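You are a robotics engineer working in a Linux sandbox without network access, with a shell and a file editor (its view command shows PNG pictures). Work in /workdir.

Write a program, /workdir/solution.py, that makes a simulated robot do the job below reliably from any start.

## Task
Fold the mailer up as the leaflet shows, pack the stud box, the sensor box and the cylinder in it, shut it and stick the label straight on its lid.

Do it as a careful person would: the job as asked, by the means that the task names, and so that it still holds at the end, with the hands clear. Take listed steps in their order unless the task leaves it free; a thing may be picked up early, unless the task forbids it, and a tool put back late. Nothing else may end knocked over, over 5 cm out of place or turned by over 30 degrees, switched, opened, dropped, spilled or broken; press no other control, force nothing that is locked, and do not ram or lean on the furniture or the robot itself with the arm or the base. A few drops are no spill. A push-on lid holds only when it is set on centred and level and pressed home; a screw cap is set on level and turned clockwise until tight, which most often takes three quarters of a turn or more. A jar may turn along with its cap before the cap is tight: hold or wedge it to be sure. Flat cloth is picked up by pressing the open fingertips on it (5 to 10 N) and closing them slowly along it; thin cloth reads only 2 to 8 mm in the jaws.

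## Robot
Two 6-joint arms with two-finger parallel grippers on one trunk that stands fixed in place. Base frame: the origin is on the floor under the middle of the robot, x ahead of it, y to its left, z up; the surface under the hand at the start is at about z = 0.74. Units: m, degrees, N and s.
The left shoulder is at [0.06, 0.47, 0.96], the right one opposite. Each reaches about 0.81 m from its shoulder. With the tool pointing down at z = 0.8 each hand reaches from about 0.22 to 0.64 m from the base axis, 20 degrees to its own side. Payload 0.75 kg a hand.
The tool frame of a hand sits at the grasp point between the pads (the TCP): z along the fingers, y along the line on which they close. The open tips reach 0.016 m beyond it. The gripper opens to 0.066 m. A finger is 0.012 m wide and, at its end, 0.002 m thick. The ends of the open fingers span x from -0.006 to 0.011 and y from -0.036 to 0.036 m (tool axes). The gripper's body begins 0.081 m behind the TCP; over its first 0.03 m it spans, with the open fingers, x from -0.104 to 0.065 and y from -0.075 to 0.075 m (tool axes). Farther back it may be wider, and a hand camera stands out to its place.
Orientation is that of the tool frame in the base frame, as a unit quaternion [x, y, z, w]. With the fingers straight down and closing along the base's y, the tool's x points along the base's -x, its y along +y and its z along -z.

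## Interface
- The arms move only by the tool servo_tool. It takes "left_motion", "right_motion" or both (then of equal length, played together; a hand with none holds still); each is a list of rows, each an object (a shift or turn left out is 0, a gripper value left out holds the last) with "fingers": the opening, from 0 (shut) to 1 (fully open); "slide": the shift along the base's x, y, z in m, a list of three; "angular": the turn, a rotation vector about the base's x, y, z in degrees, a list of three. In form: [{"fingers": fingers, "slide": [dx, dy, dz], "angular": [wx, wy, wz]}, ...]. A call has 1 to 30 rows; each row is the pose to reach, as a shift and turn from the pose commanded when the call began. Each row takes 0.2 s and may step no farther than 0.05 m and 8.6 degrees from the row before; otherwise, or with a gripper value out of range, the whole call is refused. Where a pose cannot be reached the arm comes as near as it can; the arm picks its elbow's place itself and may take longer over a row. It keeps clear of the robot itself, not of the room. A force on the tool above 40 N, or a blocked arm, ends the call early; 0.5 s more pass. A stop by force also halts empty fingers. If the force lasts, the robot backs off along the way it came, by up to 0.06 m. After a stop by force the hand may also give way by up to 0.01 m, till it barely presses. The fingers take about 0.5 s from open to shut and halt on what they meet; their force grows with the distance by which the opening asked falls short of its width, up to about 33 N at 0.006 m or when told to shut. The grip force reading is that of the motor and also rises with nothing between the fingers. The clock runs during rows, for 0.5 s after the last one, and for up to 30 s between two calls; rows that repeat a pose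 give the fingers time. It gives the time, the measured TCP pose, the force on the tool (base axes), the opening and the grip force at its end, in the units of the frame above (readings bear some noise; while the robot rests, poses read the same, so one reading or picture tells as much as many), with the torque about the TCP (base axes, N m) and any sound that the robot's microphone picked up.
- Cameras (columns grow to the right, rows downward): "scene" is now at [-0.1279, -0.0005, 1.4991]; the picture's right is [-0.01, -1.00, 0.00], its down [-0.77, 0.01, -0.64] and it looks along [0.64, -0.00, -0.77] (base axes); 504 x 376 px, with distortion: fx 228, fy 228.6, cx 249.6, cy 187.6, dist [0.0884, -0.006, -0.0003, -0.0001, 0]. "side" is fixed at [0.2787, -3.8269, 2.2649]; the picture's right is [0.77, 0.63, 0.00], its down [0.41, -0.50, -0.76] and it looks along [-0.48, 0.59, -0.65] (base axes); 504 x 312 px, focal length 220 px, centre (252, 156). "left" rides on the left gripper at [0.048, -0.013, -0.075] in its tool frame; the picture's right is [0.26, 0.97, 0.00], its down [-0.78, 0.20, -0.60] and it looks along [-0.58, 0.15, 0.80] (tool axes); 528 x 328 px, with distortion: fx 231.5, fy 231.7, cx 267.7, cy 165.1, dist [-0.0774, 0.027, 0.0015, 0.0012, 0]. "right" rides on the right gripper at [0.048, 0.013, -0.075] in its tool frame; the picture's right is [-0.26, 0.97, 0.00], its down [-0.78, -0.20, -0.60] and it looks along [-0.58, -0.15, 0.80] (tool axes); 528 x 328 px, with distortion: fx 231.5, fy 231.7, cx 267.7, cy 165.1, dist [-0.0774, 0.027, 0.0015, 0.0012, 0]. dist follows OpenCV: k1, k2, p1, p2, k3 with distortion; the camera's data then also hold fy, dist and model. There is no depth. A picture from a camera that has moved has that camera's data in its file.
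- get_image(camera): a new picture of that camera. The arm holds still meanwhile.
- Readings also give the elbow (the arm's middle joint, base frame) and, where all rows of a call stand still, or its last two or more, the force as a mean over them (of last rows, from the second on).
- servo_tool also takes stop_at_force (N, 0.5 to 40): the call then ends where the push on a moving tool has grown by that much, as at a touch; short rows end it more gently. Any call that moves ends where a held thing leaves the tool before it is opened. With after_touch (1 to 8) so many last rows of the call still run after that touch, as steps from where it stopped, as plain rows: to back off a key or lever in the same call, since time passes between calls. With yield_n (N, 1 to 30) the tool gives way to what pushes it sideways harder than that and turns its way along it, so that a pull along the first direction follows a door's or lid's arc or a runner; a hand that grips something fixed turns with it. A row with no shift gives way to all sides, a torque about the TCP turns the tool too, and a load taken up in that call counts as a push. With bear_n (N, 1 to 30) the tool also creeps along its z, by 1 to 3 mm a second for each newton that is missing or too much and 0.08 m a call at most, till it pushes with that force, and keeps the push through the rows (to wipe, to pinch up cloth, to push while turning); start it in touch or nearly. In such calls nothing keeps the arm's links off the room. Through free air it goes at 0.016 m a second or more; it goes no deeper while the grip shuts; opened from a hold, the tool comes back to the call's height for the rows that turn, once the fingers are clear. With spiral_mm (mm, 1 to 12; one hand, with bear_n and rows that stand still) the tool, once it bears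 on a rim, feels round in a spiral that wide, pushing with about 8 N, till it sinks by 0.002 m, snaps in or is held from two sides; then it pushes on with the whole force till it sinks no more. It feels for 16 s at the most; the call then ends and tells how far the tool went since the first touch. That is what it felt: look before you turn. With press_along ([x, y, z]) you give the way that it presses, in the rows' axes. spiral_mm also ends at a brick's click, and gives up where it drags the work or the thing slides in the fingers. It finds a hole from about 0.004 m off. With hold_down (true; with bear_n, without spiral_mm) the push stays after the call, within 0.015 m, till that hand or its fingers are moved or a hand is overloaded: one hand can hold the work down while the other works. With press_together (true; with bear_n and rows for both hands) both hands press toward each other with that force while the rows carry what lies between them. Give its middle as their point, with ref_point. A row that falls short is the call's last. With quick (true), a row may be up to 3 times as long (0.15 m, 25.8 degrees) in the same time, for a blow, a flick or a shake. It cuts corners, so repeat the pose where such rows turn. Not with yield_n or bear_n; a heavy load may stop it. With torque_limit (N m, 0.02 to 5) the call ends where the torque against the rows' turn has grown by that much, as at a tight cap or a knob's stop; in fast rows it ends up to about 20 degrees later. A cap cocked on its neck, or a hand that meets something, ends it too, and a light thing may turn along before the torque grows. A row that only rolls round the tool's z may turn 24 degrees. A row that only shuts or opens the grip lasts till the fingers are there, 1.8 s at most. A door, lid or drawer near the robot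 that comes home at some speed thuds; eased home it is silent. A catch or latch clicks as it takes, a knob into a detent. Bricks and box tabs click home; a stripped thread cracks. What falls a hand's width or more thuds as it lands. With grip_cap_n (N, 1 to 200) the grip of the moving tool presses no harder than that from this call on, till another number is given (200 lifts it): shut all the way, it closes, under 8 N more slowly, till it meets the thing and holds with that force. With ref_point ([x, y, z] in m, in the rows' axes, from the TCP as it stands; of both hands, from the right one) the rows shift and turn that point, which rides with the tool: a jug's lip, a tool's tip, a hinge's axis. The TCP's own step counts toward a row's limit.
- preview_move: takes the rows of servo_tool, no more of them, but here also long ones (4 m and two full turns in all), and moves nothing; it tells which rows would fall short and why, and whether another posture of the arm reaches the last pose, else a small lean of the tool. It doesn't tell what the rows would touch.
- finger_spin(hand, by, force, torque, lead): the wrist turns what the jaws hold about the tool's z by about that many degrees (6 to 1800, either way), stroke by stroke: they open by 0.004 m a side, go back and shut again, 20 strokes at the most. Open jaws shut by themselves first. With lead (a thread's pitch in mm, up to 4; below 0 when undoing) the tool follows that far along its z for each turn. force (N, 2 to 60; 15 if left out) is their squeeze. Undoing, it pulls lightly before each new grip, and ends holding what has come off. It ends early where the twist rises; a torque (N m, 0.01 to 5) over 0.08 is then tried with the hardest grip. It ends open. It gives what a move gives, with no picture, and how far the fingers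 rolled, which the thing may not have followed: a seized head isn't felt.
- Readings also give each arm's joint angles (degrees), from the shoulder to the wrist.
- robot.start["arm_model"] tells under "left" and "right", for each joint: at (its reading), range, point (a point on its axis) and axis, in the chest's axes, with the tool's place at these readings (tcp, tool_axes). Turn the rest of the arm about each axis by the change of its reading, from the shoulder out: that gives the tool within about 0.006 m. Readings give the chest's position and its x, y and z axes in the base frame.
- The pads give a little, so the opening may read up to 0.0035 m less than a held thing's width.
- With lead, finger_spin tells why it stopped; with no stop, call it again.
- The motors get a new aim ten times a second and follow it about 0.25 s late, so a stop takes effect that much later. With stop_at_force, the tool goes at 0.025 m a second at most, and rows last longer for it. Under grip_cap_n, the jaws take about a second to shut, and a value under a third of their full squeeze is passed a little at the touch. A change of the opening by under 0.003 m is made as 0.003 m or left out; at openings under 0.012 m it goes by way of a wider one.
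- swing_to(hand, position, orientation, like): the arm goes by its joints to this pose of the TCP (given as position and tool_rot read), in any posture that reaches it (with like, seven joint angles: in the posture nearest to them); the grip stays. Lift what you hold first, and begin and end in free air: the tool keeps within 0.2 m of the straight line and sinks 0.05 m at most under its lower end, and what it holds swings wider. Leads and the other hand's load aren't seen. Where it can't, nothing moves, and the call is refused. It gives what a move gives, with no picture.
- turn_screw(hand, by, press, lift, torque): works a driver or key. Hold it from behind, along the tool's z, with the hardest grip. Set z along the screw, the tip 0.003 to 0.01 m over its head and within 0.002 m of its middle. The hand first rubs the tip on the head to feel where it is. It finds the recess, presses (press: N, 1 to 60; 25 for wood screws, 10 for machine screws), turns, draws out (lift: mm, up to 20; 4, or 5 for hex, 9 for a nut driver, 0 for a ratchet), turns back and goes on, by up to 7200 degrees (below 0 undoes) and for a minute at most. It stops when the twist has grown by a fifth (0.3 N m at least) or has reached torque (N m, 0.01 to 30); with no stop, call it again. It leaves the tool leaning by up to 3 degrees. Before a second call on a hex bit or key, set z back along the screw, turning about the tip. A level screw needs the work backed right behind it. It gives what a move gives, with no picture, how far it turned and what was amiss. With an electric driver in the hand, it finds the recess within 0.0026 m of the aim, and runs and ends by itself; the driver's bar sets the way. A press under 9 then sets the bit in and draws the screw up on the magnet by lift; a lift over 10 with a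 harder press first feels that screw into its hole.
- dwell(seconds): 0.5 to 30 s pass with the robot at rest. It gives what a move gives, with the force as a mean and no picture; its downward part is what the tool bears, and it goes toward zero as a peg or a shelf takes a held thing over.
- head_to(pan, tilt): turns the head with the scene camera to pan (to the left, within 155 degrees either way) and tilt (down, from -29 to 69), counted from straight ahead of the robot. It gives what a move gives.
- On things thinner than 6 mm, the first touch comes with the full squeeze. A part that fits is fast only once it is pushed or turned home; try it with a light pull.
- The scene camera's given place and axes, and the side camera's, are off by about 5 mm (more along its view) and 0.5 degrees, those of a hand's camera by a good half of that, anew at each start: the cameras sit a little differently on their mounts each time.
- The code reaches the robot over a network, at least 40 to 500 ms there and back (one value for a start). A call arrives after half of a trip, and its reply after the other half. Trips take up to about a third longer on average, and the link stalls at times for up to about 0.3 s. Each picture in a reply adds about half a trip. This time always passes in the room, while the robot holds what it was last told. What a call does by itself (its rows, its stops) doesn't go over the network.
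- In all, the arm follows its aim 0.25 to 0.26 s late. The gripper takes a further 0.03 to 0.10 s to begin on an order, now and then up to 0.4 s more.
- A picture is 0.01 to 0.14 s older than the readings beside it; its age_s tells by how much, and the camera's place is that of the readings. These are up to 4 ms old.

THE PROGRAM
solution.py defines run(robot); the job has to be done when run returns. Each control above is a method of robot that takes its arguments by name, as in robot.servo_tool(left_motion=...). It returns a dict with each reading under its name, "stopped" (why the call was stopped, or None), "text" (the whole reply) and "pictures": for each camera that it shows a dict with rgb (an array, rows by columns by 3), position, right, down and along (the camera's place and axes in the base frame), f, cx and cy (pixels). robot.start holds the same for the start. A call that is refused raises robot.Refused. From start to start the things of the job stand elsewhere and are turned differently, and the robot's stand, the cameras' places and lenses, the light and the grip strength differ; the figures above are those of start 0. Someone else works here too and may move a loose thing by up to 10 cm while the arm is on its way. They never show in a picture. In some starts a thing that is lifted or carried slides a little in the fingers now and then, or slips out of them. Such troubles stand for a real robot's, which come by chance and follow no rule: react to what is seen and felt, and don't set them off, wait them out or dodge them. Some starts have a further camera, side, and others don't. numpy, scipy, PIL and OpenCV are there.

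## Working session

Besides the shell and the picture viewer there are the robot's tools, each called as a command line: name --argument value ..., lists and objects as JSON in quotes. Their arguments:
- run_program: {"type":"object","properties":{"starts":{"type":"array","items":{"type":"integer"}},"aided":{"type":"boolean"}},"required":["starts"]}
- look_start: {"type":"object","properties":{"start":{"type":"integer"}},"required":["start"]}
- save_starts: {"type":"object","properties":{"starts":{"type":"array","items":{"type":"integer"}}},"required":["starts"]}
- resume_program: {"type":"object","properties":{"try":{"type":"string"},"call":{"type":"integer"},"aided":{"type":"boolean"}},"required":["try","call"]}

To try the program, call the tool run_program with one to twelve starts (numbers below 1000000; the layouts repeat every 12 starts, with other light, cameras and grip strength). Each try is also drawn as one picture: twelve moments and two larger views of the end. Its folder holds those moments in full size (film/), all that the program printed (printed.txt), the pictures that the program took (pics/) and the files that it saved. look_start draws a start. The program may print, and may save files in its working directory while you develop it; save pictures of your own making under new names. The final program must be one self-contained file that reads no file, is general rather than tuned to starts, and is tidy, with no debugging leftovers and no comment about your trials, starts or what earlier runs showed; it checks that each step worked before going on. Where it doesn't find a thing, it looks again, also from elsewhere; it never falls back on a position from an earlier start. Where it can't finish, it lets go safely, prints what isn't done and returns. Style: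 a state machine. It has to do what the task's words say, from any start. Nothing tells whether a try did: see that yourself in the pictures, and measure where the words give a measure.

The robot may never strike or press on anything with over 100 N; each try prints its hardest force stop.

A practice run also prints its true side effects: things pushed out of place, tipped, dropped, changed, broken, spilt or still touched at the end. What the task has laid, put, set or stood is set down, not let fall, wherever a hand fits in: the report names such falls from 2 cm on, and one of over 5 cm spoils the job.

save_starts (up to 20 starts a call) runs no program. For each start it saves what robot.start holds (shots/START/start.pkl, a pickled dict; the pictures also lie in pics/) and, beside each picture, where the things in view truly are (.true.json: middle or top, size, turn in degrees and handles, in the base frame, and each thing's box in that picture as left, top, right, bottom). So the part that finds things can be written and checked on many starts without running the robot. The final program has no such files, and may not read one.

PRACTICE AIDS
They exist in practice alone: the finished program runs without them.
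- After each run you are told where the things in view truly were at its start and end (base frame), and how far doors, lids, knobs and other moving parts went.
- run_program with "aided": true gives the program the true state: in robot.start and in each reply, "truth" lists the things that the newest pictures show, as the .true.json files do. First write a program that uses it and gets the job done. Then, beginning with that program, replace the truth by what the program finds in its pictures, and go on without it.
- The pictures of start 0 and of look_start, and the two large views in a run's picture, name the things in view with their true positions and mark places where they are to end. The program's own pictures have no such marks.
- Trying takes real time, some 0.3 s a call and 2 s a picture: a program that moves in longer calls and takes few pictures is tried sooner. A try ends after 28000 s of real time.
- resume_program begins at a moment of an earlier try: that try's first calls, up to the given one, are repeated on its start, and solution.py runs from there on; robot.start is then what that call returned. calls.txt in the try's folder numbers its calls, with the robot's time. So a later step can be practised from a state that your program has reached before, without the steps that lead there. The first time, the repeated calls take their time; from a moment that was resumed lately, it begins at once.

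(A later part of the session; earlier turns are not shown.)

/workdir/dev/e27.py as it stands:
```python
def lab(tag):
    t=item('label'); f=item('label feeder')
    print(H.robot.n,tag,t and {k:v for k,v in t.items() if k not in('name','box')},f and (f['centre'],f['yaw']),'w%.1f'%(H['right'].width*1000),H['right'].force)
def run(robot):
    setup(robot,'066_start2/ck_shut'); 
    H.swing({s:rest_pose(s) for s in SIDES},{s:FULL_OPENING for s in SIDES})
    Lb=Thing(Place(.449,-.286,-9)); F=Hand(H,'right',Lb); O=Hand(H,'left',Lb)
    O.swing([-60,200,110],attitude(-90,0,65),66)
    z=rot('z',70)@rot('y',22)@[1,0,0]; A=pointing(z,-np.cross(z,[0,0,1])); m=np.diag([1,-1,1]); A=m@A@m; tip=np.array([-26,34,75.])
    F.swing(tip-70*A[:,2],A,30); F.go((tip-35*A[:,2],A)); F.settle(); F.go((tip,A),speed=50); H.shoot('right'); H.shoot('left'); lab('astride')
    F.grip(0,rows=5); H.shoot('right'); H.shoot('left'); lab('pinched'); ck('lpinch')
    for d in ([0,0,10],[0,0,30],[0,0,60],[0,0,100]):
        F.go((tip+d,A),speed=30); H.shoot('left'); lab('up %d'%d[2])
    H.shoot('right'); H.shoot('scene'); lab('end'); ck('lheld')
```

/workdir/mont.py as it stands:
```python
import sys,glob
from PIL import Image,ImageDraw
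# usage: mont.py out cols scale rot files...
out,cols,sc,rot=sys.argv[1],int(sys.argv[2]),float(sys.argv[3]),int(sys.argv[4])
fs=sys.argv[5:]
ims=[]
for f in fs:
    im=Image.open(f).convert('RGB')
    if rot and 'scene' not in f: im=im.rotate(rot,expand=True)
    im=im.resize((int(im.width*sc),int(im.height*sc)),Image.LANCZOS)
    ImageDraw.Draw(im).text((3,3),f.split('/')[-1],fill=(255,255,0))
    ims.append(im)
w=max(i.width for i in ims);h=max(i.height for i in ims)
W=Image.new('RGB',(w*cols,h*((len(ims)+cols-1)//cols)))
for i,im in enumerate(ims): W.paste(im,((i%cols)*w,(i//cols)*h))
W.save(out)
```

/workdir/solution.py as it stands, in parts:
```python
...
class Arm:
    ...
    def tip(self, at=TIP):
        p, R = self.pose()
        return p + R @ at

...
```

resume_program --try "068_start2" --call 393 --aided true

```text
start 2: the program ran to its end; ended at 893 s after 28 calls; force stops 0; side effects: none; picture: runs/069_start2/film.png
truly, at the start (base frame, m): mailer middle [0.291, 0.009, 0.741], turned -95.0 degrees; stud box middle [0.233, 0.347, 0.749], turned -79.0 degrees; mailer inside top [0.295, 0.008, 0.743], turned -95.0 degrees; sensor box middle [0.373, 0.317, 0.748], turned -90.0 degrees; cylinder middle [0.52, 0.319, 0.748], turned 50.0 degrees; label middle [0.449, -0.286, 0.815], turned -99.0 degrees; mailer back wall middle [0.379, 0.0, 0.741], turned to -0.0 degrees (shut 90.0, open 0.0); mailer right outer wall middle [0.279, -0.121, 0.741], turned to -0.0 degrees (shut 90.0, open 0.0); mailer front wall middle [0.204, 0.017, 0.741], turned to 0.0 degrees (shut 90.0, open 0.0); mailer right back ear middle [0.366, -0.119, 0.741], turned to 0.0 degrees (shut 90.0, open 0.0); mailer right wall top middle [0.276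, -0.155, 0.741], turned to 0.0 degrees (shut 90.0, open 0.0); mailer right inner wall middle [0.272, -0.189, 0.741], turned to 0.0 degrees (shut 90.0, open 0.0); mailer left outer wall middle [0.303, 0.138, 0.741], turned to -0.0 degrees (shut 90.0, open 0.0); mailer lid middle [0.465, -0.008, 0.741], turned to -0.0 degrees (shut 90.0, open 0.0); mailer left back ear middle [0.389, 0.12, 0.741], turned to 0.0 degrees (shut 90.0, open 0.0); mailer left front ear middle [0.216, 0.136, 0.741], turned to -0.0 degrees (shut 90.0, open 0.0)
truly, at the end (base frame, m): label middle [0.359, 0.05, 0.805], turned -89.0 degrees; mailer right wall top middle [0.365, -0.025, 0.805], turned to 85.7 degrees (shut 90.0, open 0.0); mailer lid middle [0.363, 0.07, 0.803], turned to 91.0 degrees (shut 90.0, open 0.0); mailer right outer wall middle [0.365, -0.028, 0.773], turned to 89.6 degrees (shut 90.0, open 0.0); mailer right lid wing middle [0.366, -0.015, 0.779], turned to 94.1 degrees (shut 90.0, open 0.0); mailer right inner wall middle [0.365, -0.021, 0.774], turned to 93.6 degrees (shut 90.0, open 0.0); mailer back wall middle [0.418, 0.072, 0.773], turned to 91.1 degrees (shut 90.0, open 0.0); mailer left wall top middle [0.36, 0.166, 0.805], turned to 83.7 degrees (shut 90.0, open 0.0); mailer tuck flap middle [0.309, 0.069, 0.772], turned to 88.6 degrees (shut 90.0, open 0.0); mailer front wall middle [0.306, 0.069, 0.773], turned to 89.3 degrees (shut 90.0, open 0.0); mailer left inner wall middle [0.36, 0.162, 0.774], turned to 95.6 degrees (shut 90.0, open 0.0); label feeder middle [0.493, -0.293, 0.777], turned -99.0 degrees
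truly, parts that move: mailer back wall turns from 90 (shut) to 0 (open) degrees: -0 at the start, -0 to 91.2 on the way, 91.1 at the end; mailer right outer wall turns from 90 (shut) to 0 (open) degrees: -0 at the start, -0 to 89.6 on the way, 89.6 at the end; mailer front wall turns from 90 (shut) to 0 (open) degrees: 0 at the start, 0 to 89.3 on the way, 89.3 at the end; mailer right back ear turns from 90 (shut) to 0 (open) degrees: 0 at the start, 0 to 0 on the way, 0 at the end; mailer right wall top turns from 90 (shut) to 0 (open) degrees: 0 at the start, 0 to 85.8 on the way, 85.7 at the end; mailer right inner wall turns from 90 (shut) to 0 (open) degrees: 0 at the start, 0 to 93.6 on the way, 93.6 at the end; mailer left outer wall turns from 90 (shut) to 0 (open) degrees: -0 at the start, -0 to 89.6 on the way, 89.6 at the end; mailer lid turns from 90 (shut) to 0 (open) degrees: -0 at the start, -0 to 91.2 on the way, 91 at the end
399 over (array([ -1.4, -19. ,  95. ]), 1.7, 23, [0.1, 0.076, 0.0], [0.814, 0.855]) [-23.6  50.5 110.8] w0.0 [ 0.9  0.9 -2.1]
401 z32 (array([ -3.4, -17.9,  84. ]), 0.7, 21, [0.1, 0.076, 0.0], [0.805, 0.842]) [-26.2  49.6  98.6] w0.0 [-2.6 -2.1  2.5]
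403 z22 (array([ -4.4, -17.9,  79. ]), -0.30000000000000004, 16, [0.1, 0.076, 0.0], [0.805, 0.834]) [-27.7  50.9  89.2] w0.0 [-0.4 -1.9  2.4]
405 z13 (array([ -3.4, -18.9,  75. ]), -1.3, 11, [0.1, 0.076, 0.0], [0.804, 0.825]) [-27.1  53.   78.8] w0.0 [ 1.5  1.2 -3.5]
407 z5 (array([ -3.4, -18.9,  73. ]), -0.30000000000000004, 1, [0.1, 0.076, 0.0], [0.805, 0.822]) [-26.2  54.   72.6] w0.0 [-0.7 -2.4 -1.7]
checkpoint llaid at call 407
412 pinned (array([ -2.4, -17.9,  75. ]), -0.30000000000000004, 2, [0.1, 0.076, 0.0], [0.806, 0.824]) [-25.8  52.7  74.8] w0.0 [ 0.3  1.5 -6.2]
413 open (array([ -3.4, -17.9,  75. ]), -0.30000000000000004, 1, [0.1, 0.076, 0.0], [0.805, 0.825]) [-25.9  51.6  76.3] w6.1 [ 0.7  1.1 -1.7]
415 out (array([ -3.5, -19.9,  65. ]), -0.30000000000000004, 1, [0.1, 0.076, 0.0], [0.804, 0.807]) [-36.6  77.   70.4] w6.1 [ 2.8  3.3 -4.1]
417 away (array([ -3.5, -19.9,  65. ]), -0.30000000000000004, 2, [0.1, 0.076, 0.0], [0.803, 0.807]) [-51.2 120.   88.8] w6.1 [ 2.6  3.8 -3.3]
421 free (array([ -3.5, -19.9,  65. ]), -0.30000000000000004, 2, [0.1, 0.076, 0.0], [0.803, 0.807]) [-51.3 120.8  89.3] w6.1 [ 1.9  2.3 -3.3]
421 end  B=91 F=89 Li=96 Lt=84 Ri=94 Ro=90 Rt=86 Rw=94 lid=91 tuck flap=89 | l(7,-1,116)e(3,-0,-2)f(-1,1,-3)w50 r(-51,-121,89)e(-1,-1,-2)f(2,2,-3)w6
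checkpoint lfree at call 421
```

```bash
cd /workdir && python3 mont.py /tmp/m.png 3 0.85 180 $(ls runs/069_start2/pics/*.png | tail -9)
```

```text
(no output)
```

View /tmp/m.png

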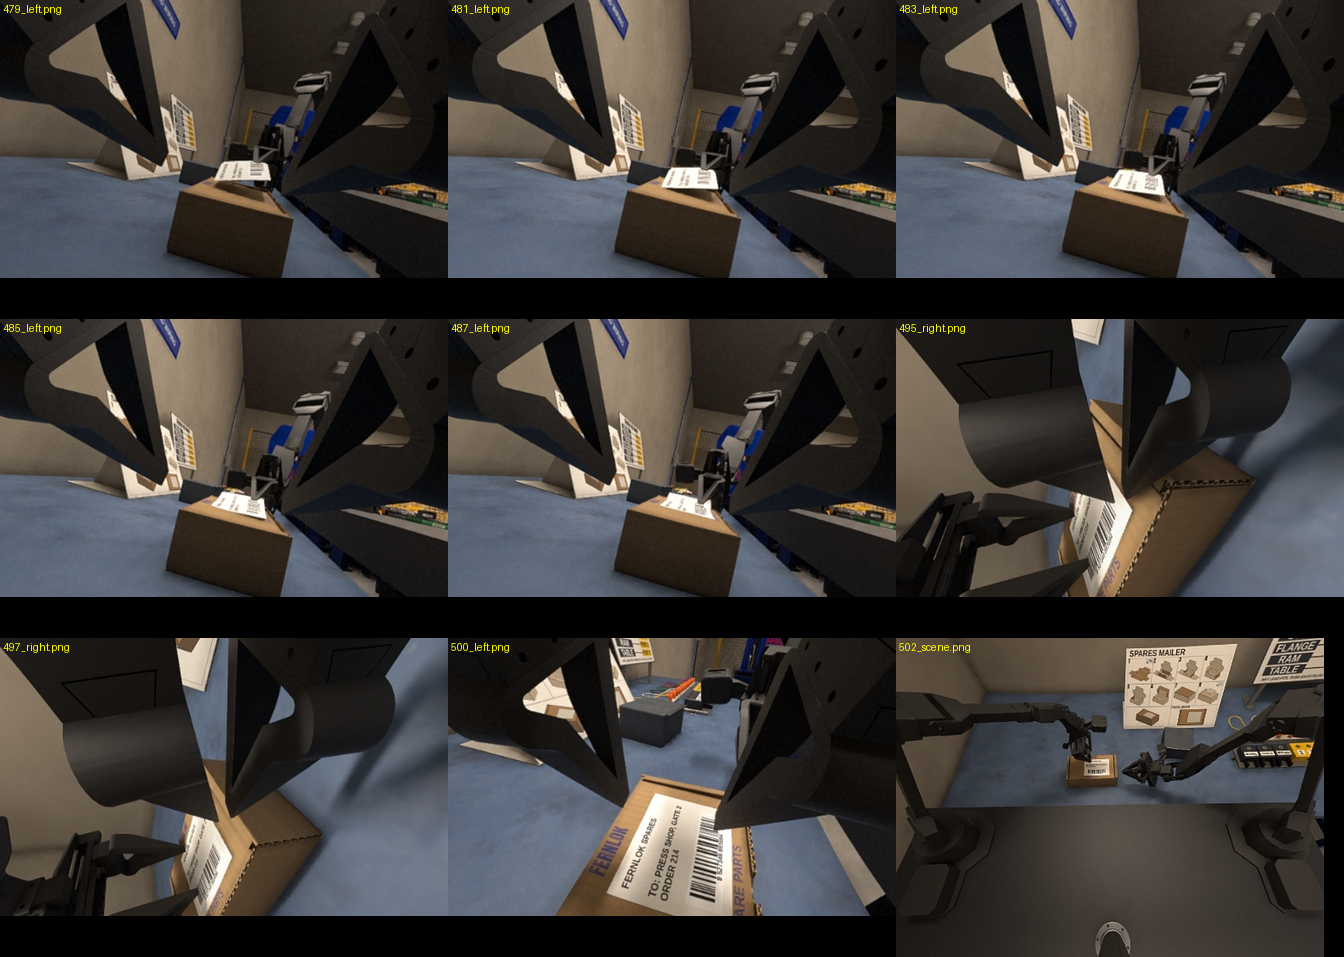

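```bash
cd /workdir
python3 mont.py /tmp/m.png 3 0.85 180 $(ls runs/062_start2/pics/*left.png | tail -3) shots/0/pics/000_left.png shots/5/pics/000_left.png shots/9/pics/000_left.png; tail -22 runs/043_start2/solution.py | cut -c1-260; grep -A8 "def look" old/harness_ctx4.py | head -12
```

```text
    def free(o,psi,d,w,lam):
        A=attitude(0,0,lam); return (inner(o,psi,d)+A[:,1]*w/2,A),w/1000
    def locked(psi,d):
        I=inner(90,psi,d); O=np.array([0,100.2,min(36,I[2])]); v=O-I
        return ((I+O)/2,attitude(0,0,np.degrees(np.arctan2(-v[2],v[1])))),np.linalg.norm(v)/1000
    def play(steps,n=3):
        plan=[];ws=[]; a=H['left']; g=a.goal.copy(); w0=play.w
        for pose,w in steps:
            rows=H.trace('left',[F.place.pose(*pose)],.06); a.goal=rows[-1]
            plan+=rows; ws+=list(np.linspace(w0,w,len(rows)+1)[1:]); w0=w
        a.goal=g; play.w=w0; H.play({'left':plan},{'left':ws})
    play.w=0
    A=attitude(0,0,50)
    F.go('left',([0,245,60],A),([0,240,18],A),fingers=0); T(F,'low',['left'])
    for st in ([(0,60,28,0,50)],[(15,60,28,0,50),(30,60,28,0,52)],[(45,60,28,10,55),(60,60,28,35,55)],[(75,60,28,55,55),(88,62,28,60,55)]):
        play([free(*s) for s in st]); T(F,'%s'%(st[-1],),['left'])
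    H.shoot('scene'); save('up',H,P=F.place)
    for st in ([(70,29),(80,30),(90,31)],[(105,32),(120,34)],[(135,36),(150,38)],[(160,38),(170,38)],[(180,38)]):
        play([locked(*s) for s in st]); T(F,'%s'%(st[-1],))
    H.grip('left',0); T(F,'pinch',['left']); H.shoot('scene')
    H.grip('left',.03); T(F,'open',['left'])
    save('rolled',H,P=F.place)
def look(F):
    F.place=true_place(F.hands.robot) or F.place
def T(F,tag,sides=SIDES): tell(F.hands,F.place,tag,sides)
LOG=[]
_take=Hands.take
def _logged(self,reply):
    _take(self,reply)
    if reply.get('stopped'): return
    for h,a in self.arms.items():
```

View /tmp/m.png

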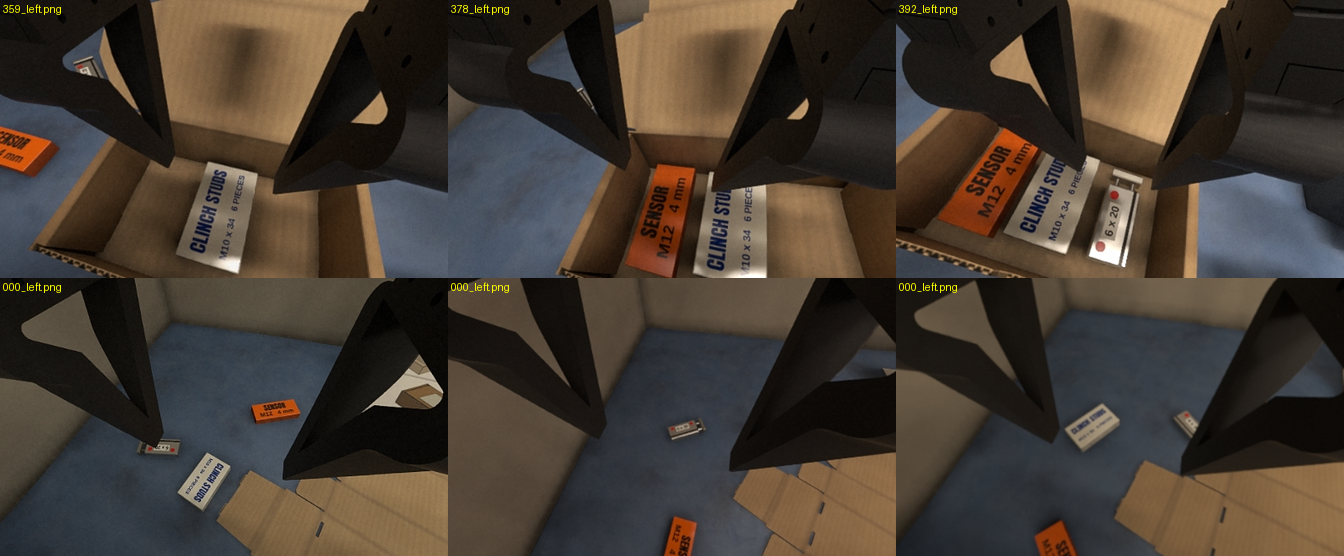

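```bash
cd /workdir && ls -la . src dev && wc -l src/*.py
```

```text
.:
total 104
drwxr-xr-x  9 agent agent  4096 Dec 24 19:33 .
drwxr-xr-x 22 root  root   4096 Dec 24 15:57 ..
-rwxr-xr-x  1 agent agent   137 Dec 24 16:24 build.sh
drwxr-xr-x  2 agent agent  4096 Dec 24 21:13 dev
-rw-r--r--  1 agent agent   656 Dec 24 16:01 mont.py
drwxr-xr-x  3 agent agent  4096 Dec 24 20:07 old
drwxr-xr-x  2 agent agent  4096 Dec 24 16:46 pics
drwxr-xr-x 75 agent agent  4096 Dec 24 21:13 runs
drwxr-xr-x 34 agent agent  4096 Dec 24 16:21 shots
-rw-r--r--  1 agent agent 47290 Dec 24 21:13 solution.py
drwxr-xr-x  2 agent agent  4096 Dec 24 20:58 src
drwxr-xr-x  3 agent agent  4096 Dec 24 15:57 start0

dev:
total 184
drwxr-xr-x 2 agent agent 4096 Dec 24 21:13 .
drwxr-xr-x 9 agent agent 4096 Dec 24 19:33 ..
-rw-r--r-- 1 agent agent  559 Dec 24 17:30 c1.py
-rw-r--r-- 1 agent agent  807 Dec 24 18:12 c2.py
-rw-r--r-- 1 agent agent  804 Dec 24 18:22 c3.py
-rw-r--r-- 1 agent agent  472 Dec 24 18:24 c4.py
-rw-r--r-- 1 agent agent  552 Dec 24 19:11 c5.py
-rw-r--r-- 1 agent agent  572 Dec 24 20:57 c6.py
-rw-r--r-- 1 agent agent 1011 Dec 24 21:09 c7.py
-rw-r--r-- 1 agent agent 5106 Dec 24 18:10 clear.py
-rw-r--r-- 1 agent agent 1215 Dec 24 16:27 e1.py
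-rw-r--r-- 1 agent agent  868 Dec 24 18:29 e10.py
-rw-r--r-- 1 agent agent 1747 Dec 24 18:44 e11.py
-rw-r--r-- 1 agent agent 1937 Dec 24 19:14 e12.py
-rw-r--r-- 1 agent agent  625 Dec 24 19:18 e13.py
-rw-r--r-- 1 agent agent 1084 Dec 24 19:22 e14.py
-rw-r--r-- 1 agent agent 1386 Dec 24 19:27 e15.py
-rw-r--r-- 1 agent agent  926 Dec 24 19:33 e16.py
-rw-r--r-- 1 agent agent  590 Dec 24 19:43 e17.py
-rw-r--r-- 1 agent agent  558 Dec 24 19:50 e18.py
-rw-r--r-- 1 agent agent  777 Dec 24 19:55 e19.py
-rw-r--r-- 1 agent agent 1649 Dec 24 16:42 e2.py
-rw-r--r-- 1 agent agent  573 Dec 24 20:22 e20.py
-rw-r--r-- 1 agent agent  490 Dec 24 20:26 e21.py
-rw-r--r-- 1 agent agent 1745 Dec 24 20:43 e22.py
-rw-r--r-- 1 agent agent 1192 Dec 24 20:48 e23.py
-rw-r--r-- 1 agent agent  623 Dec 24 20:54 e24.py
-rw-r--r-- 1 agent agent  983 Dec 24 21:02 e25.py
-rw-r--r-- 1 agent agent  617 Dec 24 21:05 e26.py
-rw-r--r-- 1 agent agent 1028 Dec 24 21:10 e27.py
-rw-r--r-- 1 agent agent 1205 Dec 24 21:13 e28.py
-rw-r--r-- 1 agent agent 1997 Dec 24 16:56 e3.py
-rw-r--r-- 1 agent agent 2086 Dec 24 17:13 e4.py
-rw-r--r-- 1 agent agent 1640 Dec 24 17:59 e5.py
-rw-r--r-- 1 agent agent 1332 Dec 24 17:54 e6.py
-rw-r--r-- 1 agent agent  956 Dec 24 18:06 e7.py
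-rw-r--r-- 1 agent agent 1291 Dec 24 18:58 e8.py
-rw-r--r-- 1 agent agent 1637 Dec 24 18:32 e9.py
-rw-r--r-- 1 agent agent 2888 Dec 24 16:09 flat.py
-rw-r--r-- 1 agent agent 4271 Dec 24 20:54 harness.py
-rw-r--r-- 1 agent agent 2224 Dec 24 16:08 kin.py
-rw-r--r-- 1 agent agent  438 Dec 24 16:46 lib.py
-rw-r--r-- 1 agent agent 1096 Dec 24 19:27 t1.py
-rw-r--r-- 1 agent agent 1097 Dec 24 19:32 t2.py

src:
total 68
drwxr-xr-x 2 agent agent  4096 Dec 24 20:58 .
drwxr-xr-x 9 agent agent  4096 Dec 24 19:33 ..
-rw-r--r-- 1 agent agent  2587 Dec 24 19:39 10_base.py
-rw-r--r-- 1 agent agent 13557 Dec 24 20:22 20_arm.py
-rw-r--r-- 1 agent agent  2473 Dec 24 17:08 25_box.py
-rw-r--r-- 1 agent agent 12966 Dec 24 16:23 30_view.py
-rw-r--r-- 1 agent agent   682 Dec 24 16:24 40_survey.py
-rw-r--r-- 1 agent agent  3998 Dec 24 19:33 50_hand.py
-rw-r--r-- 1 agent agent  4347 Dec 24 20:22 60_fold.py
-rw-r--r-- 1 agent agent  1204 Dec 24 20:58 70_shut.py
   83 src/10_base.py
  277 src/20_arm.py
   48 src/25_box.py
  239 src/30_view.py
   16 src/40_survey.py
   89 src/50_hand.py
   86 src/60_fold.py
   29 src/70_shut.py
  867 total
```

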